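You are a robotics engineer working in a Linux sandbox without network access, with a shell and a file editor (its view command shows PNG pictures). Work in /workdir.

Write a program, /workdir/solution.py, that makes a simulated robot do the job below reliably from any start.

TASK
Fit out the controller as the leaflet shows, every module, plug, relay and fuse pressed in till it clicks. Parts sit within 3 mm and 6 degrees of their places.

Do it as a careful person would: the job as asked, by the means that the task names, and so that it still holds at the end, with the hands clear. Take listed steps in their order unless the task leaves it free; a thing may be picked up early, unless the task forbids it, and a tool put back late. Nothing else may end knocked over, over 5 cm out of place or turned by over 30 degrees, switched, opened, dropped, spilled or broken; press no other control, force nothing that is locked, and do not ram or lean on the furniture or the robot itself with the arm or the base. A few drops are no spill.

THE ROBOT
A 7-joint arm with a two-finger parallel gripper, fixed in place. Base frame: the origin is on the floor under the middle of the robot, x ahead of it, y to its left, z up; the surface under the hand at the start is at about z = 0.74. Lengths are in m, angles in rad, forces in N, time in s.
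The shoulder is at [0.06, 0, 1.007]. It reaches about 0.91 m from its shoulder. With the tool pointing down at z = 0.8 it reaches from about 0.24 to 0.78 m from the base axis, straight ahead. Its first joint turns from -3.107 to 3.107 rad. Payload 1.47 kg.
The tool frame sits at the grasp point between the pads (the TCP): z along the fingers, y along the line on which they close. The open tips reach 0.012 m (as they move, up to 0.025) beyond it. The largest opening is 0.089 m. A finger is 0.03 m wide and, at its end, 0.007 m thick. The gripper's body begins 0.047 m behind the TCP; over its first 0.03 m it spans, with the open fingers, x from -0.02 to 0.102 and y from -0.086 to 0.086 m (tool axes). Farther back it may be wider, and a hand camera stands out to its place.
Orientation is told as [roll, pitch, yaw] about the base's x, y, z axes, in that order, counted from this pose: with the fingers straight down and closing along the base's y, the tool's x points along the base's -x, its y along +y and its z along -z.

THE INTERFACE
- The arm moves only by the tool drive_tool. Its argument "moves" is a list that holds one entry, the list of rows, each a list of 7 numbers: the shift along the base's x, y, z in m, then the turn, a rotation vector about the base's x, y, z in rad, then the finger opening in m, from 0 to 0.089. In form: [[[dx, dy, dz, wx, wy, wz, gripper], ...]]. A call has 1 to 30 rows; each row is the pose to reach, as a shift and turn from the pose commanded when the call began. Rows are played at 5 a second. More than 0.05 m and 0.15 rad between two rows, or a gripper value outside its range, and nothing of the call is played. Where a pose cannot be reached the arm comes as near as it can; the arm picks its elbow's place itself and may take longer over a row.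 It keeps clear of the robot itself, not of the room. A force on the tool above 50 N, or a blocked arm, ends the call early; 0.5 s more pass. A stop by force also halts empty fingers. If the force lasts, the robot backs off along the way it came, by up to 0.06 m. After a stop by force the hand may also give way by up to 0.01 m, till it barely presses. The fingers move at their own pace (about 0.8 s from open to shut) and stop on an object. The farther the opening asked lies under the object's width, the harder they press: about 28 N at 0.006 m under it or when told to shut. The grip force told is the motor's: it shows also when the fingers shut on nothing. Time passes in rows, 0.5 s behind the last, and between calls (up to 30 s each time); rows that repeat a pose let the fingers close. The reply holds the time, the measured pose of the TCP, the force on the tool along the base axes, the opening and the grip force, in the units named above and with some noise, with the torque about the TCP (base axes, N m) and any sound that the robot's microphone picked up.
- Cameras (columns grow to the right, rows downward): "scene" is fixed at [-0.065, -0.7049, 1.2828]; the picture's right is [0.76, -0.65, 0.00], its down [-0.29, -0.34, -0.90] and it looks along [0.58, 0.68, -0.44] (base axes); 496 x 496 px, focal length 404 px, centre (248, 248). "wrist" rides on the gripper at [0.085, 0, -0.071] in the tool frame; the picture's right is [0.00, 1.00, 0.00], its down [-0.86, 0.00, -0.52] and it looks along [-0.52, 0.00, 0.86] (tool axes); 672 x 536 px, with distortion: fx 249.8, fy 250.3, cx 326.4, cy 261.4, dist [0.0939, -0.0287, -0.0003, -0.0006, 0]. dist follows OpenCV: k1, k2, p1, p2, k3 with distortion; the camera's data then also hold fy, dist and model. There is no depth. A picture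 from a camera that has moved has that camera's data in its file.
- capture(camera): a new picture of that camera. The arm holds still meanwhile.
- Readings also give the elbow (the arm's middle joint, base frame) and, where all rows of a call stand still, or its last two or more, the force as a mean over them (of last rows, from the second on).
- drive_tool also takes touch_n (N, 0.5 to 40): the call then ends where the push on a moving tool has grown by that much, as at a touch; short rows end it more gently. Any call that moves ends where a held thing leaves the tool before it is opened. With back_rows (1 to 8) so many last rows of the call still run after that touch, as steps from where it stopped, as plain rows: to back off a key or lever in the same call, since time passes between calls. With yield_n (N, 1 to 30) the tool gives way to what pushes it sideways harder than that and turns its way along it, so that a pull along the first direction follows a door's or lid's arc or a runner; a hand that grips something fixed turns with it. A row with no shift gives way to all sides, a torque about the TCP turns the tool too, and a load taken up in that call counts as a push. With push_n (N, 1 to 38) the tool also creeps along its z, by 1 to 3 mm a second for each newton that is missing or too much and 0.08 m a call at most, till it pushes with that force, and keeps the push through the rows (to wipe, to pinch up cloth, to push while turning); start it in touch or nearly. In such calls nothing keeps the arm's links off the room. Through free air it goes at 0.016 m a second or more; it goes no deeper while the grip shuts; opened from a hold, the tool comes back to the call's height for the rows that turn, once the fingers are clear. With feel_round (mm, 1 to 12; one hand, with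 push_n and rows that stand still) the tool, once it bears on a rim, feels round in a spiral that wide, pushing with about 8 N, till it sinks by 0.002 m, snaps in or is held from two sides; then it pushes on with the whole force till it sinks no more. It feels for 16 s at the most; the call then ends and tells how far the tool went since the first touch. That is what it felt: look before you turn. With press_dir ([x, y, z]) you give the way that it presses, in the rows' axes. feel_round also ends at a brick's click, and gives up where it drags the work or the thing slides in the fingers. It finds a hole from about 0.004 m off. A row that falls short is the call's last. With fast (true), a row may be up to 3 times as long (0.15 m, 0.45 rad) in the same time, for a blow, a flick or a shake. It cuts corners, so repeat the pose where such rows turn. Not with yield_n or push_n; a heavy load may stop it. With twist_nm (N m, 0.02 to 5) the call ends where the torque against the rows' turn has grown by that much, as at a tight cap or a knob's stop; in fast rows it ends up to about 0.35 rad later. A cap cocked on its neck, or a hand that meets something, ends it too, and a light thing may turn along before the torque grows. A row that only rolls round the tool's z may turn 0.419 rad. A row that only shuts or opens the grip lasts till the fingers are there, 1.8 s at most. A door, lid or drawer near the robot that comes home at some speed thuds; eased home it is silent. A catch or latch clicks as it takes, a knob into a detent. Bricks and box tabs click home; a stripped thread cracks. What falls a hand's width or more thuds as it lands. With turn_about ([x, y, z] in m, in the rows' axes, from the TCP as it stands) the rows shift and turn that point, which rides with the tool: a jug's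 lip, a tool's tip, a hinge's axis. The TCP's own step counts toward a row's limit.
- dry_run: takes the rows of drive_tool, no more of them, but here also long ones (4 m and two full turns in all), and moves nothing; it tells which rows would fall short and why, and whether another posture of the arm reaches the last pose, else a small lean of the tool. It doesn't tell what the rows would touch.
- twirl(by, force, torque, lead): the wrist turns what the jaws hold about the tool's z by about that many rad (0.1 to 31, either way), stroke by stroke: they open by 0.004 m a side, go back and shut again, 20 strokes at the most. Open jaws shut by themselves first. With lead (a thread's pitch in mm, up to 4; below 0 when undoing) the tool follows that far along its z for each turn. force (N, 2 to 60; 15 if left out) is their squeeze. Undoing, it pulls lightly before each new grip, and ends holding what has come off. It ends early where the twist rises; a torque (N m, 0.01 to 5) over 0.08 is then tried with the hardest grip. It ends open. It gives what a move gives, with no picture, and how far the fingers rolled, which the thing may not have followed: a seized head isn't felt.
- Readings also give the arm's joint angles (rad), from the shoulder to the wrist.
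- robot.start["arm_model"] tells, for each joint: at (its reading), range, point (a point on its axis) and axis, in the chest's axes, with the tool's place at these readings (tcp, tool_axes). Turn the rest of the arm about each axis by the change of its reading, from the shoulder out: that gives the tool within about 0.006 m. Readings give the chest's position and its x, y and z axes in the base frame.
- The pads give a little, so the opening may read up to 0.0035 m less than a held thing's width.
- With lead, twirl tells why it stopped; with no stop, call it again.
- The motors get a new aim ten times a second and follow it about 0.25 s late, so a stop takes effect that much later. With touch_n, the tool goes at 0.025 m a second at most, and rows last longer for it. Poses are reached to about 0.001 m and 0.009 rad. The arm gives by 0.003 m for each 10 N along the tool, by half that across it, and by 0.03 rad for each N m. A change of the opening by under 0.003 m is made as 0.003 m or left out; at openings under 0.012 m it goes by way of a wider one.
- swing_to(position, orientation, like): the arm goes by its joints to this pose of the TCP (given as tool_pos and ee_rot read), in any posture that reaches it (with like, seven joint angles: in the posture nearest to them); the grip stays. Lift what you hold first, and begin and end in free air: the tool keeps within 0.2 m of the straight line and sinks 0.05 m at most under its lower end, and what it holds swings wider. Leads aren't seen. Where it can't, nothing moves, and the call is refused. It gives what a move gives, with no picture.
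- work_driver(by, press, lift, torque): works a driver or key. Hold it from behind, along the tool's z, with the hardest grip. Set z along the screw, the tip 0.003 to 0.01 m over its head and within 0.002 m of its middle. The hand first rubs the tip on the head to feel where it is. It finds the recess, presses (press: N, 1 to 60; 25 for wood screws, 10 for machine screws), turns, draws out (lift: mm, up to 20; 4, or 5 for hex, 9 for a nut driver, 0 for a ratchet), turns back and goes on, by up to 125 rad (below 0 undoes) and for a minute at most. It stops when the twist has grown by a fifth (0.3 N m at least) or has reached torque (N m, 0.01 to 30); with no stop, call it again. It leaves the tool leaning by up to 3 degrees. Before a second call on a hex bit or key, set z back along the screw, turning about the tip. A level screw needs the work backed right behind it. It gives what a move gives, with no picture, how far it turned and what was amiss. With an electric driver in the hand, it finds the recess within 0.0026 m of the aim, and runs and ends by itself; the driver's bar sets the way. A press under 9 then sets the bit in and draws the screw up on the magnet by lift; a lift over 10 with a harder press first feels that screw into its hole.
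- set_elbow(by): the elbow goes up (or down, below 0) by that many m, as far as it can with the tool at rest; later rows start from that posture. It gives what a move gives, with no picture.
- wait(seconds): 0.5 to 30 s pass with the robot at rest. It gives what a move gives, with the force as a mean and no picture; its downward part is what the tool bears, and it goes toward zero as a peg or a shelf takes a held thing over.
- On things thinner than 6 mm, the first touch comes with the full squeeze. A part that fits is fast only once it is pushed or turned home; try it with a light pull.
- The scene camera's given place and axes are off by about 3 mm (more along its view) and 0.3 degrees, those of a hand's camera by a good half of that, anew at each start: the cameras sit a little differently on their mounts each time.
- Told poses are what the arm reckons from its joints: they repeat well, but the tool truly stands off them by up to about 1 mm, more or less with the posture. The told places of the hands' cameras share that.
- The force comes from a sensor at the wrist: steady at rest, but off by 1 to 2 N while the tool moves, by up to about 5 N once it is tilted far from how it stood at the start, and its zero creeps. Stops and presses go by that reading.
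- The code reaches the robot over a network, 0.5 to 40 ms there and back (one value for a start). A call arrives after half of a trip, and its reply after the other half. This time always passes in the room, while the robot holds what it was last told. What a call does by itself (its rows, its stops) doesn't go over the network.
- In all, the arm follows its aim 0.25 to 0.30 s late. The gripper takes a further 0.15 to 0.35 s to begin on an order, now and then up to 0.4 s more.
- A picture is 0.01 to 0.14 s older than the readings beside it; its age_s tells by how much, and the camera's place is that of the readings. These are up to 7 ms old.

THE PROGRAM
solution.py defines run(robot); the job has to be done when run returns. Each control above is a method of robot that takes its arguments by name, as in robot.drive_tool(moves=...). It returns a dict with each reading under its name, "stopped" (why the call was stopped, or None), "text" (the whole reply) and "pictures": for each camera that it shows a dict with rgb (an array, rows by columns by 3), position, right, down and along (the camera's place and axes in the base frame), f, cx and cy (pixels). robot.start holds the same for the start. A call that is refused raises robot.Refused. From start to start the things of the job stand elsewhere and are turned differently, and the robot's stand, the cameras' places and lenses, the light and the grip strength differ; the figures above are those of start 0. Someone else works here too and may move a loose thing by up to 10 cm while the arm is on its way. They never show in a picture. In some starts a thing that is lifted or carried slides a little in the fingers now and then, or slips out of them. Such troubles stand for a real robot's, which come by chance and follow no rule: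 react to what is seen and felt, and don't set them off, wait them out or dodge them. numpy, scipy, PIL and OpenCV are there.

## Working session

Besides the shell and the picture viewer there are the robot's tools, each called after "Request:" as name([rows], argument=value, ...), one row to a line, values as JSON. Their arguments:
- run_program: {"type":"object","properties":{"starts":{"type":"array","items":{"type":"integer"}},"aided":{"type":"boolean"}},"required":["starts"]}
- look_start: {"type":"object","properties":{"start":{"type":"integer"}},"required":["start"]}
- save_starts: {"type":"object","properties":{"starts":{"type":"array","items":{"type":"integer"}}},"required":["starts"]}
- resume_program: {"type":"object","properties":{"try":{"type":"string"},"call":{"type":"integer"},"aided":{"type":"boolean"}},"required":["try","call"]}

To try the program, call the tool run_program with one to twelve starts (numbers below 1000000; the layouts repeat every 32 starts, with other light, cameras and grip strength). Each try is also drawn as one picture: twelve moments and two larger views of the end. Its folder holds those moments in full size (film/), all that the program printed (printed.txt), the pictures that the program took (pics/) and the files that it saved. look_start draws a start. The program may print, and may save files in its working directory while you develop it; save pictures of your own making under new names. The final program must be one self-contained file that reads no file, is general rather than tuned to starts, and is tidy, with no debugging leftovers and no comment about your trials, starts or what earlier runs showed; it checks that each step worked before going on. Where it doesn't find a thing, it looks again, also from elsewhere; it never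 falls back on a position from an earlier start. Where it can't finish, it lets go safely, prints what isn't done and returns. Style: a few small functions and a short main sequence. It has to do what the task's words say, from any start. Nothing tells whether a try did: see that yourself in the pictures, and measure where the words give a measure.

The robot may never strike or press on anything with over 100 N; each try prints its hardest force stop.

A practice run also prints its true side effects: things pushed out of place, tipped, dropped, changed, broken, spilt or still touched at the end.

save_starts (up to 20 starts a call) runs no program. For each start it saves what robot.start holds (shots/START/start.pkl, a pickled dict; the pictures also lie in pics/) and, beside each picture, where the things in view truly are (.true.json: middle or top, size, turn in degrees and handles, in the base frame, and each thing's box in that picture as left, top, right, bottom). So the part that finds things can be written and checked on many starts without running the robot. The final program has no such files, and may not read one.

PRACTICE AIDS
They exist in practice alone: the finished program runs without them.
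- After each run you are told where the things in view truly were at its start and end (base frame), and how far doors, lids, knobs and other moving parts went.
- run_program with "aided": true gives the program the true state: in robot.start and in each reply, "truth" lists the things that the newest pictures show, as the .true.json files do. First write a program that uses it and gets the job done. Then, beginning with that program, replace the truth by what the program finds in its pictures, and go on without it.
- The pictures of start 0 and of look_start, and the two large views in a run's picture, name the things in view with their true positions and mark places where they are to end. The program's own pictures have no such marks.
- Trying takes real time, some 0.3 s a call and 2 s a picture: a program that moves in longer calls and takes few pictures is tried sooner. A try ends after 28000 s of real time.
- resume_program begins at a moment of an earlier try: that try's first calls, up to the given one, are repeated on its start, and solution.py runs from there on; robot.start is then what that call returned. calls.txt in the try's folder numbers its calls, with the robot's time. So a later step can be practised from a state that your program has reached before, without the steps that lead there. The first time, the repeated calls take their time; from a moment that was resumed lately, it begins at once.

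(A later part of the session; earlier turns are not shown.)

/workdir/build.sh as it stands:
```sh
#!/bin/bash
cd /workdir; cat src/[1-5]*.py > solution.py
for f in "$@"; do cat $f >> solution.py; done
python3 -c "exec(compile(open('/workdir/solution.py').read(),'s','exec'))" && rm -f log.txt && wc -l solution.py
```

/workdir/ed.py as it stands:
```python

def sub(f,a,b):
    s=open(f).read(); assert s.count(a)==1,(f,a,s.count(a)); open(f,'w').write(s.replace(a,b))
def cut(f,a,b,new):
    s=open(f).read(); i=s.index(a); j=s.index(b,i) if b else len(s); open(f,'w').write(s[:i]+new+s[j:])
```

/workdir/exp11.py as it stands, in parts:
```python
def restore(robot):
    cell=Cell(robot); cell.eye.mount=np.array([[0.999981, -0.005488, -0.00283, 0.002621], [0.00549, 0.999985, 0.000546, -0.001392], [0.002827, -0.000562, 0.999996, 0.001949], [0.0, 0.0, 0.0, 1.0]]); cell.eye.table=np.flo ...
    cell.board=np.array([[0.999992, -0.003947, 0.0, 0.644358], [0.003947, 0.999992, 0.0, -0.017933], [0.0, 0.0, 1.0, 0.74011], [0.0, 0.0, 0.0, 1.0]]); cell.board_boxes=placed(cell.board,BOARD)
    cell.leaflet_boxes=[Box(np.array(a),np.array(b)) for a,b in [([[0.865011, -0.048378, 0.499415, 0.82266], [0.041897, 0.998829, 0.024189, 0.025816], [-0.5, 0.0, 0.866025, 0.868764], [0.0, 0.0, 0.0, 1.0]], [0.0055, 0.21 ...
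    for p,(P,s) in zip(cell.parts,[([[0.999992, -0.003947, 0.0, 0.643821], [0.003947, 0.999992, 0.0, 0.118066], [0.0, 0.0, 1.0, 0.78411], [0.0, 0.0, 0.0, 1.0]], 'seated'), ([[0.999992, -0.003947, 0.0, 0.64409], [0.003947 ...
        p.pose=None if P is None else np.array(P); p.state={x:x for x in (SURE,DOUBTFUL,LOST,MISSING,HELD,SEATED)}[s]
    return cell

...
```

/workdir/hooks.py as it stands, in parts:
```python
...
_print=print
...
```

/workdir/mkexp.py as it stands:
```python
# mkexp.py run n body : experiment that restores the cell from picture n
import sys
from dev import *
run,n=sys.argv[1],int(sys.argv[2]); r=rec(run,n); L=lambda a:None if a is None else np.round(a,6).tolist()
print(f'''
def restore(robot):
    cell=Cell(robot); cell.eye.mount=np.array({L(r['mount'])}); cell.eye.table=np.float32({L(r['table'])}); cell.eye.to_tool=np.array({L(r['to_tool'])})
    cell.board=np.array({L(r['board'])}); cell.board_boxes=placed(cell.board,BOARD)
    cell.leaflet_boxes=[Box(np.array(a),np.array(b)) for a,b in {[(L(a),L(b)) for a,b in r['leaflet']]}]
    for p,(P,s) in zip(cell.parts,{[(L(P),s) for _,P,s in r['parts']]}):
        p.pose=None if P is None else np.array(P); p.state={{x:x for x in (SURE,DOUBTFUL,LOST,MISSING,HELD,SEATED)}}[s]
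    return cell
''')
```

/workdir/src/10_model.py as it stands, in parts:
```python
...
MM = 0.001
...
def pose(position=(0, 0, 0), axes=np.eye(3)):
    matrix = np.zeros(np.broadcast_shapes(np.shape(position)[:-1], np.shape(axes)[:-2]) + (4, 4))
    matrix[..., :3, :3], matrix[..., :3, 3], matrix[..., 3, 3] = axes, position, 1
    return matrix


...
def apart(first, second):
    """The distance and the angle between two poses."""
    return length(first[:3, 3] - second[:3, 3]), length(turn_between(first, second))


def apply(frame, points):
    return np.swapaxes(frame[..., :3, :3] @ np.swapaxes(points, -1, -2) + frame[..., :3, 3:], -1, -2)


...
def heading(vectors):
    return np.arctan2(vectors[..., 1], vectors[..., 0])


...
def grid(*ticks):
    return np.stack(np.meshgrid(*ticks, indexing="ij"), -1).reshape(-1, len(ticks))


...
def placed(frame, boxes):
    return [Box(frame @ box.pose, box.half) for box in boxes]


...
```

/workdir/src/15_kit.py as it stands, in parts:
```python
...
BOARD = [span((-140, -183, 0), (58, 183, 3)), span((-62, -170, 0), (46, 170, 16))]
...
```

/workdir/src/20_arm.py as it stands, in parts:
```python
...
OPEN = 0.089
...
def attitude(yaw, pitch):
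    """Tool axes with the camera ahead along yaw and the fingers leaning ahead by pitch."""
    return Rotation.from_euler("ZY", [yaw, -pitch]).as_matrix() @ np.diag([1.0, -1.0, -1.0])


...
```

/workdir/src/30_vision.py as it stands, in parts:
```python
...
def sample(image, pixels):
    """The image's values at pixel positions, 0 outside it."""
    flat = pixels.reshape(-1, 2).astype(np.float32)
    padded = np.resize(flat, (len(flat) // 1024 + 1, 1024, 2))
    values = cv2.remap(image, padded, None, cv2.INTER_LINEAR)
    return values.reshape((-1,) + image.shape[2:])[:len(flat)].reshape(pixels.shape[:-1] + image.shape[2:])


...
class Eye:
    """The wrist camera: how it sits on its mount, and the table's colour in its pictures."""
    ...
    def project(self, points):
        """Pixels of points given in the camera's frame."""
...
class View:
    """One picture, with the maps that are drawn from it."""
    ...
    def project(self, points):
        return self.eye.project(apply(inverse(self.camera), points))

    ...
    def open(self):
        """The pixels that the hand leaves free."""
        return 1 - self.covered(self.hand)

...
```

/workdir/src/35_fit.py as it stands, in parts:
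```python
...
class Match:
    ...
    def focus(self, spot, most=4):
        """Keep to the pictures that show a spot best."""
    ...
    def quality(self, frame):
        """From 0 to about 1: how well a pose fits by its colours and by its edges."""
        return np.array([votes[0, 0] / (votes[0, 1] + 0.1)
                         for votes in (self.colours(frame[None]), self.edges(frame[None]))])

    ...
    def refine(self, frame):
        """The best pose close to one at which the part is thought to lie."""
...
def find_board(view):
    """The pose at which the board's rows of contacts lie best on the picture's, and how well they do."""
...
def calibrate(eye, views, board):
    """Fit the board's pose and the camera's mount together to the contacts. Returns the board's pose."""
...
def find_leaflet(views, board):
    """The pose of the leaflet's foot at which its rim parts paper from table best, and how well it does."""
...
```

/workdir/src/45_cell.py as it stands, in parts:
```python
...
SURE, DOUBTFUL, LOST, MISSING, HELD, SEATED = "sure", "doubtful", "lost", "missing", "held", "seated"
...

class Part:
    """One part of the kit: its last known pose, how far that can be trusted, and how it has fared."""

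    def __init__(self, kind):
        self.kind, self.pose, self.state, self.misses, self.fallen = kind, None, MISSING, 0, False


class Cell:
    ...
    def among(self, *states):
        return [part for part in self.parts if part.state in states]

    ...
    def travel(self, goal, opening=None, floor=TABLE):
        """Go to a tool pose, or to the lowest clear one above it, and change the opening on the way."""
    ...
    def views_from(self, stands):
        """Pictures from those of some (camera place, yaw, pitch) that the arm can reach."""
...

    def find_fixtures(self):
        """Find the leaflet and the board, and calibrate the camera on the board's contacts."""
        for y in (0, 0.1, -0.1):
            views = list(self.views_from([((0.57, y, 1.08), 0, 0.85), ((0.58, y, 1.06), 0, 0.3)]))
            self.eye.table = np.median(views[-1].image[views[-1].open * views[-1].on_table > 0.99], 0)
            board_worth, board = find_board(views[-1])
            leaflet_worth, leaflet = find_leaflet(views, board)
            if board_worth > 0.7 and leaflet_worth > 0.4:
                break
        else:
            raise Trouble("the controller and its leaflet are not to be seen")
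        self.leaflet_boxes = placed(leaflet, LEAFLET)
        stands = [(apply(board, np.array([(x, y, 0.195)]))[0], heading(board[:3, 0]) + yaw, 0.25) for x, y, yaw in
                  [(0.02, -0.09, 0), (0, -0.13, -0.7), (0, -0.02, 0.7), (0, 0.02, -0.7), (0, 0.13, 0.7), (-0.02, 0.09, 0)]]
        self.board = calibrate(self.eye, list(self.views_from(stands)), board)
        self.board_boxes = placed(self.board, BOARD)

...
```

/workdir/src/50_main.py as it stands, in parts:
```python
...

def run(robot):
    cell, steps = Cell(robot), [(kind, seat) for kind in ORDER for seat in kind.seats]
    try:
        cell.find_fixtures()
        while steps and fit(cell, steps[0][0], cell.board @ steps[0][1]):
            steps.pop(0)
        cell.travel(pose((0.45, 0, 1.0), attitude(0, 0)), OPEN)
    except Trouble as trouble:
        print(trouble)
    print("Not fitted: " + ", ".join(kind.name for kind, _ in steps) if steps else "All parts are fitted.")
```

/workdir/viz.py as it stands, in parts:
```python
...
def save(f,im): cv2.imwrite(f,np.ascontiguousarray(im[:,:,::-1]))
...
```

Request:
run_program(starts=[106,107,108,109,110,111,128,129,130,131], aided=true)

```text
start 106: the program ran to its end; ended at 1091 s after 624 calls; force stops 0; side effects: none; picture: runs/027_start106/film.png
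truly, at the start (base frame, m): grey power module middle [0.609, 0.46, 0.771], turned -96.0 degrees; orange supply plug middle [0.613, -0.222, 0.753], turned -82.0 degrees; black processor module middle [0.733, -0.28, 0.771], turned -78.0 degrees; purple memory key middle [0.619, 0.349, 0.753], turned -81.0 degrees; blue input module middle [0.717, 0.291, 0.771], turned -85.0 degrees; blue terminal plug middle [0.532, 0.277, 0.753], turned -120.0 degrees; red output module middle [0.673, -0.449, 0.771], turned -52.0 degrees; red terminal plug middle [0.666, -0.345, 0.753], turned -111.0 degrees; yellow analogue module middle [0.797, -0.349, 0.771], turned -95.0 degrees; yellow terminal plug middle [0.543, -0.225, 0.753], turned -109.0 degrees; green bus module middle [0.692, 0.187, 0.771], turned -88.0 degrees; green terminal plug middle [0.567, 0.18, 0.753], turned -92.0 degrees; plug-in relay middle [0.437, 0.272, 0.758], turned -84.0 degrees; plug-in relay middle [0.421, -0.282, 0.758], turned -111.0 degrees; plug-in relay middle [0.441, 0.21, 0.758], turned -100.0 degrees; plug-in relay middle [0.466, -0.341, 0.758], turned -126.0 degrees
truly, at the end (base frame, m): grey power module middle [0.646, 0.116, 0.787], turned -90.0 degrees; orange supply plug middle [0.628, 0.116, 0.825], turned -91.0 degrees; black processor module middle [0.646, 0.048, 0.787], turned -90.0 degrees; purple memory key middle [0.628, 0.048, 0.825], turned -90.0 degrees; blue input module middle [0.646, -0.01, 0.787], turned -90.0 degrees; blue terminal plug middle [0.628, -0.01, 0.825], turned -90.0 degrees; red output module middle [0.646, -0.062, 0.787], turned -90.0 degrees; red terminal plug middle [0.628, -0.062, 0.825], turned -90.0 degrees; yellow analogue module middle [0.646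, -0.114, 0.787], turned -90.0 degrees; yellow terminal plug middle [0.628, -0.114, 0.825], turned -90.0 degrees; green bus module middle [0.646, -0.166, 0.787], turned -90.0 degrees; green terminal plug middle [0.628, -0.166, 0.825], turned -90.0 degrees; plug-in relay middle [0.539, 0.04, 0.776], turned -89.0 degrees; plug-in relay middle [0.539, -0.006, 0.776], turned -89.0 degrees; plug-in relay middle [0.539, 0.132, 0.776], turned -90.0 degrees; plug-in relay middle [0.539, -0.052, 0.776], turned -90.0 degrees
All parts are fitted.

start 107: the program ran to its end; ended at 1098 s after 656 calls; force stops 0; side effects: none; picture: runs/027_start107/film.png
truly, at the start (base frame, m): grey power module middle [0.726, 0.434, 0.771], turned -110.0 degrees; orange supply plug middle [0.603, -0.307, 0.753], turned -71.0 degrees; black processor module middle [0.782, -0.264, 0.771], turned -63.0 degrees; purple memory key middle [0.551, 0.28, 0.753], turned -116.0 degrees; blue input module middle [0.788, 0.306, 0.771], turned -121.0 degrees; blue terminal plug middle [0.606, 0.269, 0.753], turned -93.0 degrees; red output module middle [0.683, -0.45, 0.771], turned -67.0 degrees; red terminal plug middle [0.587, -0.367, 0.753], turned -103.0 degrees; yellow analogue module middle [0.68, -0.343, 0.771], turned -76.0 degrees; yellow terminal plug middle [0.657, -0.229, 0.753], turned -77.0 degrees; green bus module middle [0.669, 0.198, 0.771], turned -76.0 degrees; green terminal plug middle [0.536, 0.244, 0.753], turned -93.0 degrees; plug-in relay middle [0.624, 0.401, 0.758], turned -117.0 degrees; plug-in relay middle [0.507, -0.231, 0.758], turned -117.0 degrees; plug-in relay middle [0.378, 0.241, 0.758], turned -59.0 degrees; plug-in relay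 middle [0.423, -0.337, 0.758], turned -76.0 degrees
truly, at the end (base frame, m): grey power module middle [0.646, 0.116, 0.787], turned -90.0 degrees; orange supply plug middle [0.628, 0.116, 0.825], turned -90.0 degrees; black processor module middle [0.646, 0.048, 0.787], turned -90.0 degrees; purple memory key middle [0.628, 0.048, 0.825], turned -90.0 degrees; blue input module middle [0.646, -0.01, 0.787], turned -90.0 degrees; blue terminal plug middle [0.628, -0.01, 0.825], turned -90.0 degrees; red output module middle [0.646, -0.062, 0.787], turned -90.0 degrees; red terminal plug middle [0.628, -0.062, 0.825], turned -90.0 degrees; yellow analogue module middle [0.645, -0.114, 0.787], turned -90.0 degrees; yellow terminal plug middle [0.628, -0.114, 0.825], turned -90.0 degrees; green bus module middle [0.646, -0.166, 0.787], turned -90.0 degrees; green terminal plug middle [0.628, -0.166, 0.825], turned -90.0 degrees; plug-in relay middle [0.539, -0.052, 0.776], turned -90.0 degrees; plug-in relay middle [0.539, 0.04, 0.776], turned -90.0 degrees; plug-in relay middle [0.539, 0.086, 0.776], turned -90.0 degrees; plug-in relay middle [0.539, -0.006, 0.776], turned -90.0 degrees
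power module: it slipped out of the fingers
power module: things are not where they were
All parts are fitted.

start 108: the program ran to its end; ended at 1056 s after 640 calls; force stops 0; side effects: none; picture: runs/027_start108/film.png
truly, at the start (base frame, m): grey power module middle [0.755, 0.391, 0.771], turned -75.0 degrees; orange supply plug middle [0.48, -0.142, 0.753], turned -61.0 degrees; black processor module middle [0.71, -0.228, 0.771], turned -68.0 degrees; purple memory key middle [0.554, 0.383, 0.753], turned -111.0 degrees; blue input module middle [0.801, 0.262, 0.771], turned -82.0 degrees; blue terminal plug middle [0.522, 0.241, 0.753], turned -69.0 degrees; red output module middle [0.715, -0.423, 0.771], turned -64.0 degrees; red terminal plug middle [0.522, -0.333, 0.753], turned -79.0 degrees; yellow analogue module middle [0.659, -0.341, 0.771], turned -100.0 degrees; yellow terminal plug middle [0.471, -0.221, 0.753], turned -79.0 degrees; green bus module middle [0.69, 0.222, 0.771], turned -88.0 degrees; green terminal plug middle [0.475, 0.123, 0.753], turned -117.0 degrees; plug-in relay middle [0.448, 0.259, 0.758], turned -130.0 degrees; plug-in relay middle [0.414, -0.178, 0.758], turned -58.0 degrees; plug-in relay middle [0.635, 0.288, 0.758], turned -51.0 degrees; plug-in relay middle [0.39, -0.256, 0.758], turned -116.0 degrees
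truly, at the end (base frame, m): grey power module middle [0.646, 0.116, 0.787], turned -90.0 degrees; orange supply plug middle [0.628, 0.116, 0.825], turned -90.0 degrees; black processor module middle [0.646, 0.048, 0.787], turned -90.0 degrees; purple memory key middle [0.628, 0.048, 0.825], turned -90.0 degrees; blue input module middle [0.646, -0.01, 0.787], turned -90.0 degrees; blue terminal plug middle [0.628, -0.01, 0.825], turned -90.0 degrees; red output module middle [0.646, -0.062, 0.787], turned -90.0 degrees; red terminal plug middle [0.628, -0.062, 0.825], turned -90.0 degrees; yellow analogue module middle [0.646, -0.114, 0.787], turned -90.0 degrees; yellow terminal plug middle [0.628, -0.114, 0.825], turned -90.0 degrees; green bus module middle [0.646, -0.166, 0.787], turned -90.0 degrees; green terminal plug middle [0.628, -0.166, 0.825], turned -90.0 degrees; plug-in relay middle [0.539, 0.086, 0.776], turned -90.0 degrees; plug-in relay middle [0.539, 0.04, 0.776], turned -90.0 degrees; plug-in relay middle [0.539, -0.052, 0.776], turned -90.0 degrees; plug-in relay middle [0.539, -0.006, 0.776], turned -90.0 degrees
relay: the fingers did not shut on it squarely
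All parts are fitted.

start 109: the program ran to its end; ended at 1125 s after 669 calls; force stops 0; side effects: none; picture: runs/027_start109/film.png
truly, at the start (base frame, m): grey power module middle [0.761, 0.409, 0.771], turned -63.0 degrees; orange supply plug middle [0.522, -0.283, 0.753], turned -53.0 degrees; black processor module middle [0.72, -0.248, 0.771], turned -98.0 degrees; purple memory key middle [0.586, 0.341, 0.753], turned -58.0 degrees; blue input module middle [0.726, 0.315, 0.771], turned -116.0 degrees; blue terminal plug middle [0.499, 0.3, 0.753], turned -73.0 degrees; red output module middle [0.726, -0.423, 0.771], turned -108.0 degrees; red terminal plug middle [0.444, -0.365, 0.753], turned -132.0 degrees; yellow analogue module middle [0.686, -0.354, 0.771], turned -86.0 degrees; yellow terminal plug middle [0.44, -0.282, 0.753], turned -100.0 degrees; green bus module middle [0.67, 0.231, 0.771], turned -117.0 degrees; green terminal plug middle [0.492, 0.225, 0.753], turned -111.0 degrees; plug-in relay middle [0.639, 0.39, 0.758], turned -126.0 degrees; plug-in relay middle [0.642, -0.248, 0.758], turned -108.0 degrees; plug-in relay middle [0.4, 0.287, 0.758], turned -58.0 degrees; plug-in relay middle [0.505, -0.233, 0.758], turned -77.0 degrees
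truly, at the end (base frame, m): grey power module middle [0.646, 0.116, 0.787], turned -90.0 degrees; orange supply plug middle [0.628, 0.116, 0.825], turned -90.0 degrees; black processor module middle [0.646, 0.048, 0.787], turned -90.0 degrees; purple memory key middle [0.628, 0.048, 0.825], turned -90.0 degrees; blue input module middle [0.646, -0.01, 0.787], turned -90.0 degrees; blue terminal plug middle [0.628, -0.01, 0.825], turned -90.0 degrees; red output module middle [0.646, -0.062, 0.787], turned -90.0 degrees; red terminal plug middle [0.628, -0.062, 0.825], turned -91.0 degrees; yellow analogue module middle [0.646, -0.114, 0.787], turned -90.0 degrees; yellow terminal plug middle [0.628, -0.114, 0.825], turned -90.0 degrees; green bus module middle [0.646, -0.166, 0.787], turned -90.0 degrees; green terminal plug middle [0.628, -0.166, 0.825], turned -90.0 degrees; plug-in relay middle [0.539, -0.052, 0.776], turned -90.0 degrees; plug-in relay middle [0.539, -0.006, 0.776], turned -90.0 degrees; plug-in relay middle [0.539, 0.086, 0.776], turned -90.0 degrees; plug-in relay middle [0.539, 0.04, 0.776], turned -90.0 degrees
relay: the fingers did not shut on it squarely
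All parts are fitted.

start 110: the program ran to its end; ended at 1028 s after 603 calls; force stops 0; side effects: none; picture: runs/027_start110/film.png
truly, at the start (base frame, m): grey power module middle [0.656, 0.419, 0.771], turned -56.0 degrees; orange supply plug middle [0.535, -0.257, 0.753], turned -91.0 degrees; black processor module middle [0.693, -0.256, 0.771], turned -93.0 degrees; purple memory key middle [0.455, 0.367, 0.753], turned -120.0 degrees; blue input module middle [0.669, 0.32, 0.771], turned -92.0 degrees; blue terminal plug middle [0.493, 0.19, 0.753], turned -122.0 degrees; red output module middle [0.717, -0.438, 0.771], turned -85.0 degrees; red terminal plug middle [0.465, -0.328, 0.753], turned -82.0 degrees; yellow analogue module middle [0.671, -0.333, 0.771], turned -88.0 degrees; yellow terminal plug middle [0.52, -0.331, 0.753], turned -57.0 degrees; green bus module middle [0.663, 0.246, 0.771], turned -63.0 degrees; green terminal plug middle [0.582, 0.21, 0.753], turned -80.0 degrees; plug-in relay middle [0.45, 0.411, 0.758], turned -120.0 degrees; plug-in relay middle [0.383, -0.205, 0.758], turned -54.0 degrees; plug-in relay middle [0.525, 0.332, 0.758], turned -86.0 degrees; plug-in relay middle [0.483, -0.246, 0.758], turned -69.0 degrees
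truly, at the end (base frame, m): grey power module middle [0.646, 0.116, 0.787], turned -90.0 degrees; orange supply plug middle [0.628, 0.116, 0.825], turned -90.0 degrees; black processor module middle [0.646, 0.048, 0.787], turned -90.0 degrees; purple memory key middle [0.628, 0.048, 0.825], turned -90.0 degrees; blue input module middle [0.646, -0.01, 0.787], turned -90.0 degrees; blue terminal plug middle [0.628, -0.01, 0.825], turned -90.0 degrees; red output module middle [0.646, -0.062, 0.787], turned -90.0 degrees; red terminal plug middle [0.628, -0.062, 0.825], turned -90.0 degrees; yellow analogue module middle [0.646, -0.114, 0.787], turned -90.0 degrees; yellow terminal plug middle [0.628, -0.114, 0.825], turned -90.0 degrees; green bus module middle [0.646, -0.166, 0.787], turned -90.0 degrees; green terminal plug middle [0.628, -0.166, 0.825], turned -90.0 degrees; plug-in relay middle [0.539, -0.052, 0.776], turned -90.0 degrees; plug-in relay middle [0.539, 0.04, 0.776], turned -90.0 degrees; plug-in relay middle [0.539, 0.086, 0.776], turned -90.0 degrees; plug-in relay middle [0.539, -0.006, 0.776], turned -90.0 degrees
All parts are fitted.

start 111: the program ran to its end; ended at 1013 s after 600 calls; force stops 0; side effects: none; picture: runs/027_start111/film.png
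truly, at the start (base frame, m): grey power module middle [0.693, 0.433, 0.771], turned -88.0 degrees; orange supply plug middle [0.698, -0.222, 0.753], turned -82.0 degrees; black processor module middle [0.682, -0.279, 0.771], turned -102.0 degrees; purple memory key middle [0.584, 0.402, 0.753], turned -65.0 degrees; blue input module middle [0.673, 0.349, 0.771], turned -61.0 degrees; blue terminal plug middle [0.572, 0.272, 0.753], turned -58.0 degrees; red output module middle [0.722, -0.435, 0.771], turned -57.0 degrees; red terminal plug middle [0.659, -0.373, 0.753], turned -95.0 degrees; yellow analogue module middle [0.793, -0.267, 0.771], turned -99.0 degrees; yellow terminal plug middle [0.593, -0.311, 0.753], turned -107.0 degrees; green bus module middle [0.654, 0.203, 0.771], turned -90.0 degrees; green terminal plug middle [0.485, 0.245, 0.753], turned -116.0 degrees; plug-in relay middle [0.406, 0.253, 0.758], turned -80.0 degrees; plug-in relay middle [0.514, -0.249, 0.758], turned -78.0 degrees; plug-in relay middle [0.474, 0.327, 0.758], turned -84.0 degrees; plug-in relay middle [0.427, -0.314, 0.758], turned -120.0 degrees
truly, at the end (base frame, m): grey power module middle [0.646, 0.116, 0.787], turned -90.0 degrees; orange supply plug middle [0.628, 0.116, 0.825], turned -90.0 degrees; black processor module middle [0.646, 0.048, 0.787], turned -90.0 degrees; purple memory key middle [0.628, 0.048, 0.825], turned -90.0 degrees; blue input module middle [0.646, -0.01, 0.787], turned -90.0 degrees; blue terminal plug middle [0.628, -0.01, 0.825], turned -90.0 degrees; red output module middle [0.646, -0.062, 0.787], turned -90.0 degrees; red terminal plug middle [0.628, -0.062, 0.825], turned -90.0 degrees; yellow analogue module middle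 [0.646, -0.114, 0.787], turned -90.0 degrees; yellow terminal plug middle [0.628, -0.114, 0.825], turned -89.0 degrees; green bus module middle [0.646, -0.166, 0.787], turned -90.0 degrees; green terminal plug middle [0.628, -0.166, 0.825], turned -90.0 degrees; plug-in relay middle [0.539, 0.086, 0.776], turned -89.0 degrees; plug-in relay middle [0.539, 0.04, 0.776], turned -90.0 degrees; plug-in relay middle [0.539, -0.052, 0.776], turned -90.0 degrees; plug-in relay middle [0.539, -0.006, 0.776], turned -90.0 degrees
All parts are fitted.

start 128: the program ran to its end; ended at 1211 s after 698 calls; force stops 0; side effects: none; picture: runs/027_start128/film.png
truly, at the start (base frame, m): grey power module middle [0.785, 0.338, 0.771], turned -91.0 degrees; orange supply plug middle [0.478, -0.186, 0.753], turned -91.0 degrees; black processor module middle [0.699, -0.285, 0.771], turned -90.0 degrees; purple memory key middle [0.706, 0.266, 0.753], turned -99.0 degrees; blue input module middle [0.672, 0.306, 0.771], turned -92.0 degrees; blue terminal plug middle [0.696, 0.222, 0.753], turned -125.0 degrees; red output module middle [0.798, -0.362, 0.771], turned -91.0 degrees; red terminal plug middle [0.507, -0.367, 0.753], turned -101.0 degrees; yellow analogue module middle [0.686, -0.377, 0.771], turned -116.0 degrees; yellow terminal plug middle [0.601, -0.318, 0.753], turned -91.0 degrees; green bus module middle [0.794, 0.173, 0.771], turned -78.0 degrees; green terminal plug middle [0.636, 0.207, 0.753], turned -81.0 degrees; plug-in relay middle [0.439, 0.342, 0.758], turned -84.0 degrees; plug-in relay middle [0.382, -0.245, 0.758], turned -47.0 degrees; plug-in relay middle [0.426, 0.237, 0.758], turned -98.0 degrees; plug-in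 relay middle [0.399, -0.338, 0.758], turned -70.0 degrees
truly, at the end (base frame, m): grey power module middle [0.646, 0.116, 0.787], turned -90.0 degrees; orange supply plug middle [0.628, 0.116, 0.825], turned -90.0 degrees; black processor module middle [0.646, 0.048, 0.787], turned -90.0 degrees; purple memory key middle [0.628, 0.048, 0.825], turned -90.0 degrees; blue input module middle [0.646, -0.01, 0.787], turned -90.0 degrees; blue terminal plug middle [0.628, -0.01, 0.825], turned -90.0 degrees; red output module middle [0.646, -0.062, 0.787], turned -90.0 degrees; red terminal plug middle [0.628, -0.062, 0.825], turned -90.0 degrees; yellow analogue module middle [0.646, -0.114, 0.787], turned -90.0 degrees; yellow terminal plug middle [0.628, -0.114, 0.825], turned -90.0 degrees; green bus module middle [0.646, -0.166, 0.787], turned -90.0 degrees; green terminal plug middle [0.628, -0.166, 0.825], turned -90.0 degrees; plug-in relay middle [0.539, 0.086, 0.776], turned -90.0 degrees; plug-in relay middle [0.539, 0.04, 0.776], turned -90.0 degrees; plug-in relay middle [0.539, -0.052, 0.776], turned -90.0 degrees; plug-in relay middle [0.539, -0.006, 0.776], turned -89.0 degrees
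yellow plug: the fingers did not shut on it squarely
relay: it slipped out of the fingers
All parts are fitted.

start 129: the program ran to its end; ended at 1382 s after 819 calls; force stops 0; side effects: none; picture: runs/027_start129/film.png
truly, at the start (base frame, m): grey power module middle [0.786, 0.333, 0.771], turned -66.0 degrees; orange supply plug middle [0.516, -0.227, 0.753], turned -77.0 degrees; black processor module middle [0.727, -0.252, 0.771], turned -115.0 degrees; purple memory key middle [0.473, 0.427, 0.753], turned -109.0 degrees; blue input module middle [0.659, 0.352, 0.771], turned -80.0 degrees; blue terminal plug middle [0.565, 0.309, 0.753], turned -84.0 degrees; red output module middle [0.788, -0.349, 0.771], turned -75.0 degrees; red terminal plug middle [0.463, -0.27, 0.753], turned -102.0 degrees; yellow analogue module middle [0.678, -0.379, 0.771], turned -107.0 degrees; yellow terminal plug middle [0.589, -0.335, 0.753], turned -114.0 degrees; green bus module middle [0.66, 0.215, 0.771], turned -76.0 degrees; green terminal plug middle [0.574, 0.232, 0.753], turned -59.0 degrees; plug-in relay middle [0.413, 0.32, 0.758], turned -84.0 degrees; plug-in relay middle [0.394, -0.168, 0.758], turned -114.0 degrees; plug-in relay middle [0.405, 0.258, 0.758], turned -86.0 degrees; plug-in relay middle [0.366, -0.239, 0.758], turned -54.0 degrees
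truly, at the end (base frame, m): grey power module middle [0.646, 0.116, 0.787], turned -90.0 degrees; orange supply plug middle [0.628, 0.116, 0.825], turned -90.0 degrees; black processor module middle [0.646, 0.048, 0.787], turned -90.0 degrees; purple memory key middle [0.628, 0.048, 0.825], turned -90.0 degrees; blue input module middle [0.646, -0.01, 0.787], turned -90.0 degrees; blue terminal plug middle [0.628, -0.01, 0.825], turned -90.0 degrees; red output module middle [0.646, -0.062, 0.787], turned -90.0 degrees; red terminal plug middle [0.628, -0.062, 0.825], turned -90.0 degrees; yellow analogue module middle [0.646, -0.114, 0.787], turned -90.0 degrees; yellow terminal plug middle [0.628, -0.114, 0.825], turned -90.0 degrees; green bus module middle [0.646, -0.166, 0.787], turned -90.0 degrees; green terminal plug middle [0.628, -0.166, 0.825], turned -90.0 degrees; plug-in relay middle [0.539, -0.052, 0.776], turned -90.0 degrees; plug-in relay middle [0.539, 0.04, 0.776], turned -90.0 degrees; plug-in relay middle [0.539, 0.086, 0.776], turned -90.0 degrees; plug-in relay middle [0.539, -0.006, 0.776], turned -90.0 degrees
power module: it slipped out of the fingers
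processor module: it slipped out of the fingers
analogue module: it slipped out of the fingers
All parts are fitted.

start 130: the program ran to its end; ended at 1014 s after 606 calls; force stops 0; side effects: none; picture: runs/027_start130/film.png
truly, at the start (base frame, m): grey power module middle [0.688, 0.385, 0.771], turned -113.0 degrees; orange supply plug middle [0.617, -0.238, 0.753], turned -81.0 degrees; black processor module middle [0.772, -0.241, 0.771], turned -69.0 degrees; purple memory key middle [0.471, 0.426, 0.753], turned -77.0 degrees; blue input module middle [0.681, 0.293, 0.771], turned -98.0 degrees; blue terminal plug middle [0.461, 0.186, 0.753], turned -114.0 degrees; red output module middle [0.647, -0.429, 0.771], turned -88.0 degrees; red terminal plug middle [0.441, -0.258, 0.753], turned -89.0 degrees; yellow analogue module middle [0.672, -0.355, 0.771], turned -79.0 degrees; yellow terminal plug middle [0.595, -0.373, 0.753], turned -89.0 degrees; green bus module middle [0.656, 0.229, 0.771], turned -107.0 degrees; green terminal plug middle [0.546, 0.209, 0.753], turned -104.0 degrees; plug-in relay middle [0.425, 0.392, 0.758], turned -105.0 degrees; plug-in relay middle [0.417, -0.203, 0.758], turned -57.0 degrees; plug-in relay middle [0.369, 0.174, 0.758], turned -71.0 degrees; plug-in relay middle [0.399, -0.329, 0.758], turned -70.0 degrees
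truly, at the end (base frame, m): grey power module middle [0.646, 0.116, 0.787], turned -90.0 degrees; orange supply plug middle [0.628, 0.116, 0.825], turned -90.0 degrees; black processor module middle [0.646, 0.048, 0.787], turned -90.0 degrees; purple memory key middle [0.628, 0.048, 0.825], turned -90.0 degrees; blue input module middle [0.646, -0.01, 0.787], turned -90.0 degrees; blue terminal plug middle [0.628, -0.01, 0.825], turned -90.0 degrees; red output module middle [0.646, -0.062, 0.787], turned -90.0 degrees; red terminal plug middle [0.628, -0.062, 0.825], turned -89.0 degrees; yellow analogue module middle [0.646, -0.114, 0.787], turned -90.0 degrees; yellow terminal plug middle [0.628, -0.114, 0.825], turned -90.0 degrees; green bus module middle [0.646, -0.166, 0.787], turned -90.0 degrees; green terminal plug middle [0.628, -0.166, 0.825], turned -90.0 degrees; plug-in relay middle [0.539, -0.052, 0.776], turned -90.0 degrees; plug-in relay middle [0.539, 0.04, 0.777], turned -90.0 degrees; plug-in relay middle [0.539, 0.086, 0.776], turned -90.0 degrees; plug-in relay middle [0.539, -0.006, 0.776], turned -90.0 degrees
All parts are fitted.

start 131: the program ran to its end; ended at 949 s after 598 calls; force stops 0; side effects: none; picture: runs/027_start131/film.png
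truly, at the start (base frame, m): grey power module middle [0.793, 0.364, 0.771], turned -70.0 degrees; orange supply plug middle [0.474, -0.224, 0.753], turned -87.0 degrees; black processor module middle [0.679, -0.231, 0.771], turned -90.0 degrees; purple memory key middle [0.524, 0.431, 0.753], turned -99.0 degrees; blue input module middle [0.671, 0.362, 0.771], turned -61.0 degrees; blue terminal plug middle [0.458, 0.287, 0.753], turned -96.0 degrees; red output module middle [0.789, -0.426, 0.771], turned -126.0 degrees; red terminal plug middle [0.669, -0.329, 0.753], turned -89.0 degrees; yellow analogue module middle [0.751, -0.336, 0.771], turned -55.0 degrees; yellow terminal plug middle [0.492, -0.272, 0.753], turned -91.0 degrees; green bus module middle [0.695, 0.229, 0.771], turned -112.0 degrees; green terminal plug middle [0.591, 0.22, 0.753], turned -112.0 degrees; plug-in relay middle [0.412, 0.339, 0.758], turned -123.0 degrees; plug-in relay middle [0.465, -0.179, 0.758], turned -58.0 degrees; plug-in relay middle [0.418, 0.239, 0.758], turned -114.0 degrees; plug-in relay middle [0.475, -0.33, 0.758], turned -112.0 degrees
truly, at the end (base frame, m): grey power module middle [0.646, 0.116, 0.787], turned -90.0 degrees; orange supply plug middle [0.628, 0.116, 0.825], turned -90.0 degrees; black processor module middle [0.646, 0.048, 0.787], turned -90.0 degrees; purple memory key middle [0.628, 0.048, 0.825], turned -90.0 degrees; blue input module middle [0.646, -0.01, 0.787], turned -90.0 degrees; blue terminal plug middle [0.628, -0.01, 0.825], turned -90.0 degrees; red output module middle [0.646, -0.062, 0.787], turned -90.0 degrees; red terminal plug middle [0.628, -0.062, 0.825], turned -90.0 degrees; yellow analogue module middle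 [0.646, -0.114, 0.787], turned -90.0 degrees; yellow terminal plug middle [0.628, -0.114, 0.825], turned -90.0 degrees; green bus module middle [0.646, -0.166, 0.787], turned -90.0 degrees; green terminal plug middle [0.628, -0.166, 0.825], turned -90.0 degrees; plug-in relay middle [0.539, -0.052, 0.776], turned -90.0 degrees; plug-in relay middle [0.539, 0.04, 0.776], turned -90.0 degrees; plug-in relay middle [0.539, 0.132, 0.776], turned -90.0 degrees; plug-in relay middle [0.539, -0.006, 0.776], turned -90.0 degrees
All parts are fitted.
```

```bash
cd /workdir && rm -rf runs/*/pics; grep -H "UNSEATED\|REFUSED\|PRINT" runs/027_*/log.txt | cut -c1-170
```

```text
runs/027_start106/log.txt:[1091|1141|p82] PRINT All parts are fitted.
runs/027_start107/log.txt:[97|194|p20]    REFUSED it found no way there; nothing moved [0.79, 1.17, -0.13, 0.85, -0.75, 0.89, 1.52] [0.41, 0.39, -0.31, 2.0, -2.21, 0.01, 
runs/027_start107/log.txt:[99|196|p20] PRINT power module: it slipped out of the fingers
runs/027_start107/log.txt:[154|261|p27] PRINT power module: things are not where they were
runs/027_start107/log.txt:[1098|1159|p93] PRINT All parts are fitted.
runs/027_start108/log.txt:[772|878|p62] PRINT relay: the fingers did not shut on it squarely
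runs/027_start108/log.txt:[1056|1154|p86] PRINT All parts are fitted.
runs/027_start109/log.txt:[735|803|p60] PRINT relay: the fingers did not shut on it squarely
runs/027_start109/log.txt:[1125|1180|p92] PRINT All parts are fitted.
runs/027_start110/log.txt:[1028|1070|p79] PRINT All parts are fitted.
runs/027_start111/log.txt:[1012|1104|p78] PRINT All parts are fitted.
runs/027_start128/log.txt:[612|721|p51] PRINT yellow plug: the fingers did not shut on it squarely
runs/027_start128/log.txt:[822|923|p68] PRINT relay: it slipped out of the fingers
runs/027_start128/log.txt:[1211|1291|p101] PRINT All parts are fitted.
runs/027_start129/log.txt:[91|136|p20] PRINT power module: it slipped out of the fingers
runs/027_start129/log.txt:[254|354|p37] PRINT processor module: it slipped out of the fingers
runs/027_start129/log.txt:[550|671|p67] PRINT analogue module: it slipped out of the fingers
runs/027_start129/log.txt:[1382|1474|p127] PRINT All parts are fitted.
runs/027_start130/log.txt:[1014|1101|p79] PRINT All parts are fitted.
runs/027_start131/log.txt:[949|1000|p78] PRINT All parts are fitted.
```

View /workdir/runs/027_start129/film.png

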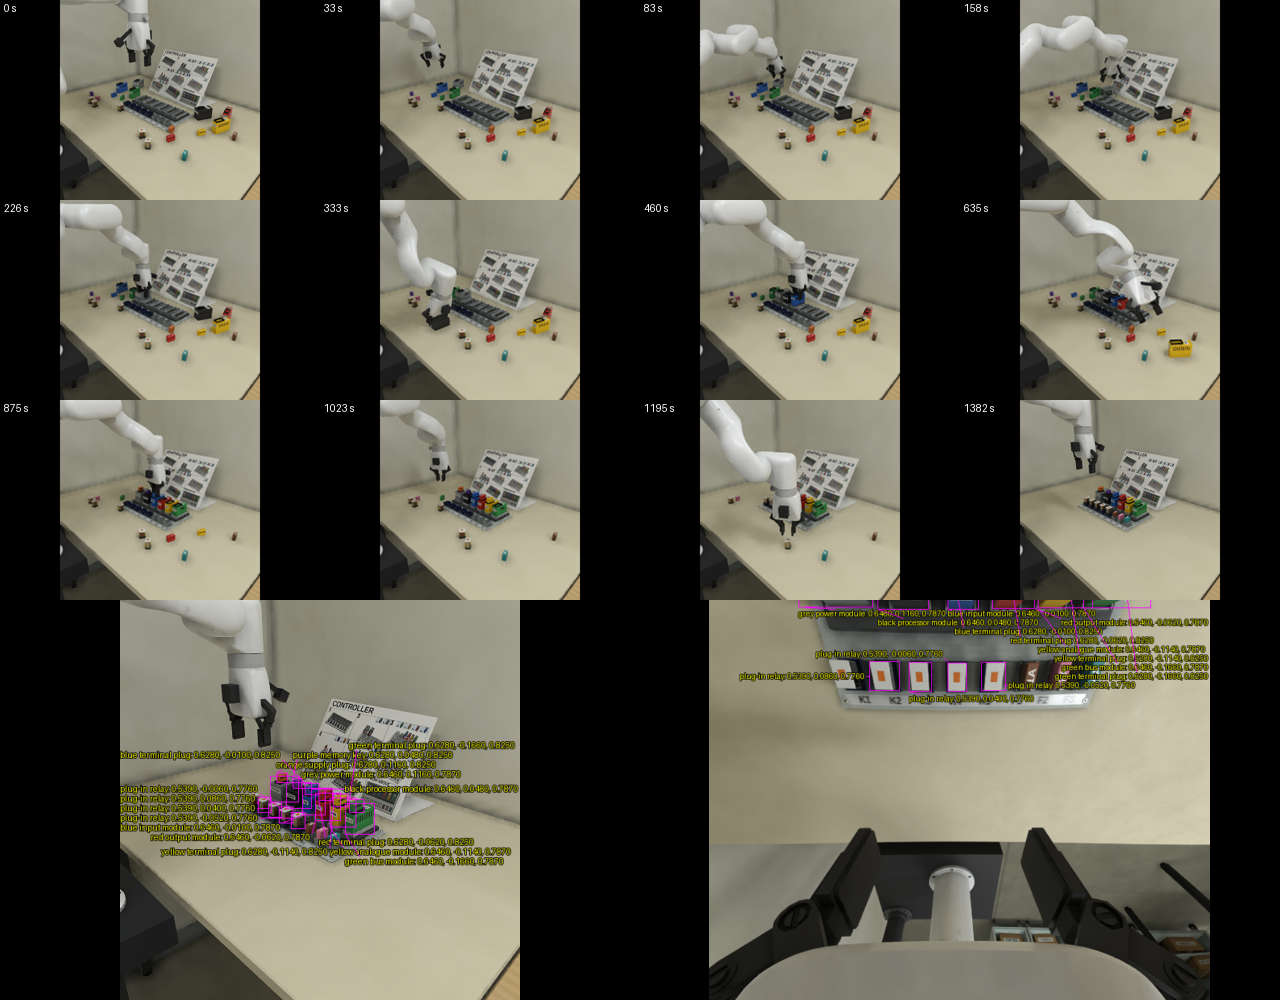

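```bash
cd /workdir && ls v | head -50; ls runs/027_start129/film | head -30; cat tleaf.py | head -40
```

```text
a.png
b.png
col.pkl
eval.pkl
leaf.pkl
scenes.png
00_0s.png
01_33s.png
02_83s.png
03_158s.png
04_226s.png
05_333s.png
06_460s.png
07_635s.png
08_875s.png
09_1023s.png
10_1195s.png
11_1382s.png
from tfind import *
ims=[]
for s in (0,1,2,3,5,6,8,12):
    eye=setup(s); V=[mkview(eye,pk(f'runs/008_start{s}/{k}.pkl')) for k in ['leaf','s0','s7']]
    t=time.time(); q,F=find_leaflet(V,board); print(s,F[:3,3]*1000,np.degrees(Rotation.from_matrix(F[:3,:3]).as_rotvec()),q,time.time()-t)
    row=[]
    for v in V:
        im=v.image.astype(np.uint8).copy()
        for b,col in zip(placed(F,placed(LEAN,[span((0,-210,0),(1,210,297))])+LEAFLET[1:2]),[(255,0,0),(0,255,0)]):
            c=apply(b.pose,grid(*np.outer(b.half,(-1,1))))
            for i in range(8):
                for j in (1,2,4):
                    if i<i^j: cv2.polylines(im,[v.project(np.linspace(c[i],c[i^j],30)).clip(-2000,2000).astype(np.int32)],False,col,1)
        row.append(im[:330])
    ims.append(np.hstack(row))
viz.save('v/a.png',cv2.resize(np.vstack(ims),None,fx=0.8,fy=0.8,interpolation=cv2.INTER_AREA))
```

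```bash
cd /workdir && cat > tleaf2.py <<'EOF'
import sys,pickle,glob
src=''.join(open(f).read() for f in sorted(glob.glob('/workdir/src/[1-5]*.py')))
exec(src)
def load(run,n):
    d=pickle.load(open(f'runs/{run}/p{n:03d}.pkl','rb')); pic=dict(d['pic']); pic['rgb']=cv2.imdecode(d['png'],1); return d,pic
run=sys.argv[1]
d9,_=load(run,25)
L=d9['leaflet'][0][0]
ims=[]
for n in (1,):
    d,pic=load(run,n); eye=Eye(pic,d['tool']); eye.mount=d9['mount']; v=View(eye,pic,d['gap'])
    pts=grid([-0.003],np.arange(0.21,-0.21,-0.00033),np.arange(0.15,-0.15,-0.00033))
    im=sample(v.rgb,v.project(apply(L,pts))).reshape(len(np.arange(0.21,-0.21,-0.00033)),-1,3).transpose(1,0,2)
    ims.append(im)
from PIL import Image
Image.fromarray(np.vstack(ims)).save('v/a.png')
EOF
python3 tleaf2.py 027_start131
```

```text
(no output)
```

View /workdir/v/a.png

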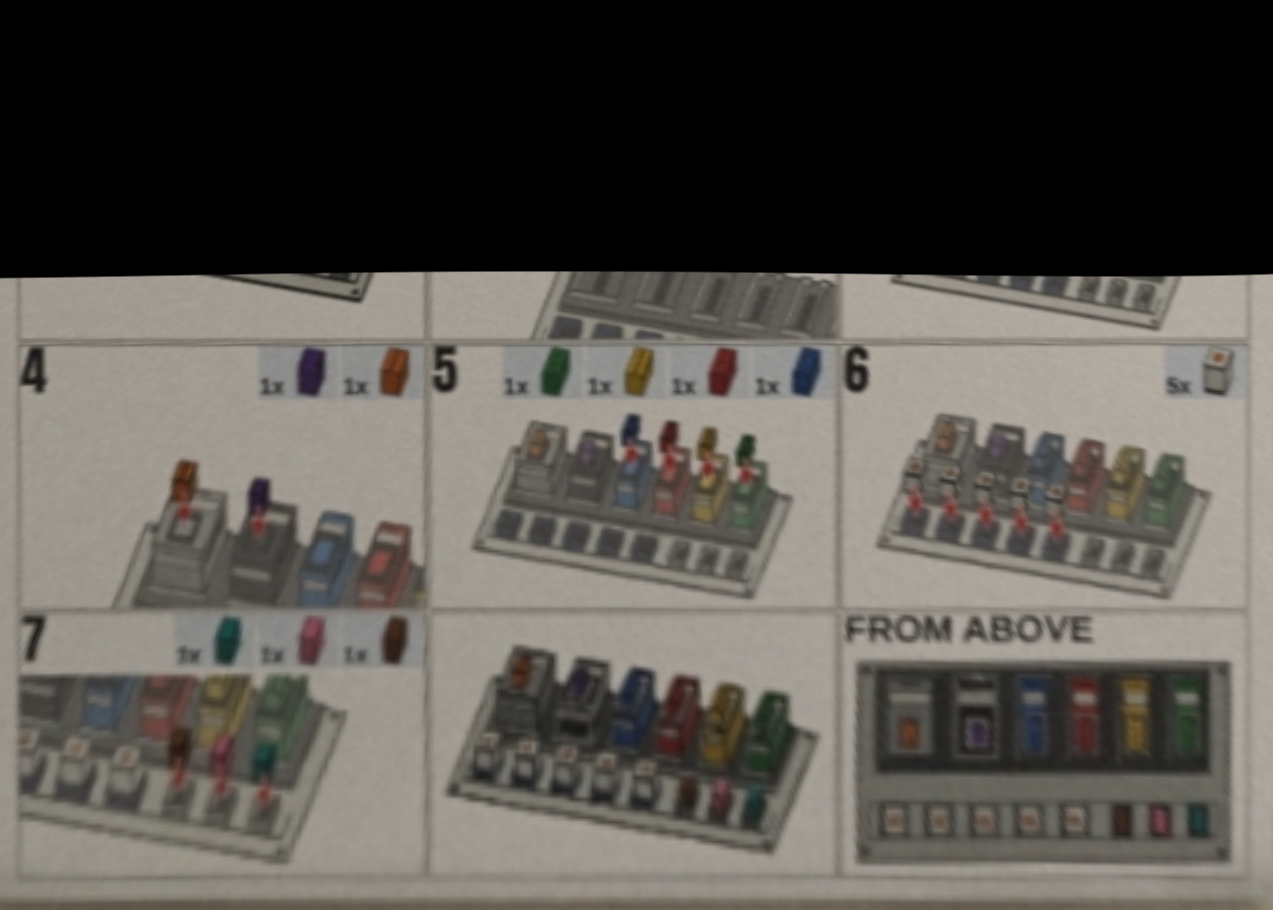

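```bash
cd /workdir && mkdir -p old/v5 && cp src/*.py old/v5/ && python3 - <<'EOF'
from ed import *
sub('src/45_cell.py','''    def find_fixtures(self):''','''    def views_of_board(self, height, stands):
        """Pictures from a height over the board, one for each (x, y, yaw) in the board's frame."""
        return list(self.views_from((apply(self.board, np.array([(x, y, height)]))[0], heading(self.board[:3, 0]) + yaw, 0.25)
                                    for x, y, yaw in stands))

    def find_fixtures(self):''')
sub('src/45_cell.py','''            board_worth, board = find_board(views[-1])
            leaflet_worth, leaflet = find_leaflet(views, board)''','''            board_worth, self.board = find_board(views[-1])
            leaflet_worth, leaflet = find_leaflet(views, self.board)''')
cut('src/45_cell.py','''        stands = [(apply(board, np.array([(x, y, 0.195)]))''','''        self.board_boxes = placed(self.board, BOARD)''','''        self.board = calibrate(self.eye, self.views_of_board(0.195, CLOSE_UPS), self.board)
''')
sub('src/45_cell.py','''

class Part:''','''CLOSE_UPS = [(0.02, -0.09, 0), (0, -0.13, -0.7), (0, -0.02, 0.7), (0, 0.02, -0.7), (0, 0.13, 0.7), (-0.02, 0.09, 0)]
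LAST_LOOKS = [(-0.03, 0.1, 0), (-0.03, 0, 0), (-0.03, -0.1, 0)]


class Part:''')
sub('src/50_main.py','''def run(robot):''','''def out_of_place(cell):
    """The fitted parts that a last look over the controller does not show in their seats."""
    views = cell.views_of_board(0.25, LAST_LOOKS)
    for part in cell.among(SEATED):
        match = cell.match(part, views)
        match.focus(part.pose[:3, 3])
        frame = match.refine(part.pose)
        distance, angle = apart(frame, part.pose)
        if match.quality(frame)[1] < 0.2 or distance > 3 * MM or angle > np.radians(6):
            yield part


def run(robot):''')
sub('src/50_main.py','''        cell.travel(pose((0.45, 0, 1.0), attitude(0, 0)), OPEN)
''','''        steps += [(part.kind, part.pose) for part in out_of_place(cell)]
''')
EOF
sed -n 1,16p src/45_cell.py; sed -n 76,105p src/45_cell.py; tail -3 runs/027_start131/calls.txt; python3 mkexp.py 027_start131 78 > exp12.py; cut -c1-200 exp12.py
```

```text
# ---------------------------------------------------------------- what is known of the table

Hold = namedtuple("Hold", "part move held view")
SURE, DOUBTFUL, LOST, MISSING, HELD, SEATED = "sure", "doubtful", "lost", "missing", "held", "seated"
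HINT = 0.18
EVERYWHERE = grid(np.arange(0.25, 0.93, 0.006), np.arange(-0.61, 0.6, 0.006), TABLE + np.array([0.012, 0.03, 0.05, 0.085]))
SURVEY = [(0.72, 0.2), (0.68, 0.38), (0.56, 0.4), (0.4, 0.36), (0.42, 0.15),
          (0.42, -0.17), (0.4, -0.38), (0.56, -0.42), (0.68, -0.42), (0.72, -0.24)]
CLOSE_UPS = [(0.02, -0.09, 0), (0, -0.13, -0.7), (0, -0.02, 0.7), (0, 0.02, -0.7), (0, 0.13, 0.7), (-0.02, 0.09, 0)]
LAST_LOOKS = [(-0.03, 0.1, 0), (-0.03, 0, 0), (-0.03, -0.1, 0)]


class Part:
    """One part of the kit: its last known pose, how far that can be trusted, and how it has fared."""

    def __init__(self, kind):
        for place, yaw, pitch in stands:
            try:
                self.travel(pose(place, attitude(yaw, pitch)) @ pose(-CAMERA), OPEN, floor)
            except Trouble:
                continue
            yield self.look()

    def views_round(self, spot, distance):
        """Three pictures of a spot from different sides."""
        ways = [(heading(spot) + yaw, pitch) for yaw, pitch in
                [(-0.9, 0.7), (0, -0.2), (0.9, 0.7), (0, 0.1), (0, 0.6), (-0.4, 0.9), (0.4, 0.9), (0, 1.1)]]
        stands = [(spot - distance * attitude(yaw, pitch - 0.28)[:, 2], yaw, pitch) for yaw, pitch in ways]
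        return list(itertools.islice(self.views_from(stands), 3))

    def views_of_board(self, height, stands):
        """Pictures from a height over the board, one for each (x, y, yaw) in the board's frame."""
        return list(self.views_from((apply(self.board, np.array([(x, y, height)]))[0], heading(self.board[:3, 0]) + yaw, 0.25)
                                    for x, y, yaw in stands))

    def find_fixtures(self):
        """Find the leaflet and the board, and calibrate the camera on the board's contacts."""
        for y in (0, 0.1, -0.1):
            views = list(self.views_from([((0.57, y, 1.08), 0, 0.85), ((0.58, y, 1.06), 0, 0.3)]))
            self.eye.table = np.median(views[-1].image[views[-1].open * views[-1].on_table > 0.99], 0)
            board_worth, self.board = find_board(views[-1])
            leaflet_worth, leaflet = find_leaflet(views, self.board)
            if board_worth > 0.7 and leaflet_worth > 0.4:
                break
        else:
            raise Trouble("the controller and its leaflet are not to be seen")
596 947.0 s drive_tool
597 948.3 s swing_to
598 949.3 s wait

def restore(robot):
    cell=Cell(robot); cell.eye.mount=np.array([[0.999988, 0.003147, -0.00388, 0.000266], [-0.003139, 0.999993, 0.002114, -0.000117], [0.003886, -0.002101, 0.99999, 0.000971], [0.0, 0.0, 0.0, 1.0]]); c
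    cell.board=np.array([[1.0, -0.000363, 0.0, 0.644742], [0.000363, 1.0, 0.0, -0.019535], [0.0, 0.0, 1.0, 0.740043], [0.0, 0.0, 0.0, 1.0]]); cell.board_boxes=placed(cell.board,BOARD)
    cell.leaflet_boxes=[Box(np.array(a),np.array(b)) for a,b in [([[0.86601, -0.005934, 0.499991, 0.836618], [0.005139, 0.999982, 0.002967, -0.03507], [-0.5, 0.0, 0.866025, 0.868696], [0.0, 0.0, 0.0, 
    for p,(P,s) in zip(cell.parts,[([[1.0, -0.000363, 0.0, 0.644693], [0.000363, 1.0, 0.0, 0.116465], [0.0, 0.0, 1.0, 0.784043], [0.0, 0.0, 0.0, 1.0]], 'seated'), ([[1.0, -0.000363, 0.0, 0.644718], [0
        p.pose=None if P is None else np.array(P); p.state={x:x for x in (SURE,DOUBTFUL,LOST,MISSING,HELD,SEATED)}[s]
    return cell
```

```bash
cd /workdir && cat >> exp12.py <<'EOF'

def run(robot):
    cell=restore(robot)
    p=cell.parts[-1]; p.pose=cell.board@p.kind.seats[0]; p.state=SEATED
    _print([p.kind.name for p in out_of_place(cell)])
EOF
./build.sh hooks.py exp12.py
```

```text
1488 solution.py
```

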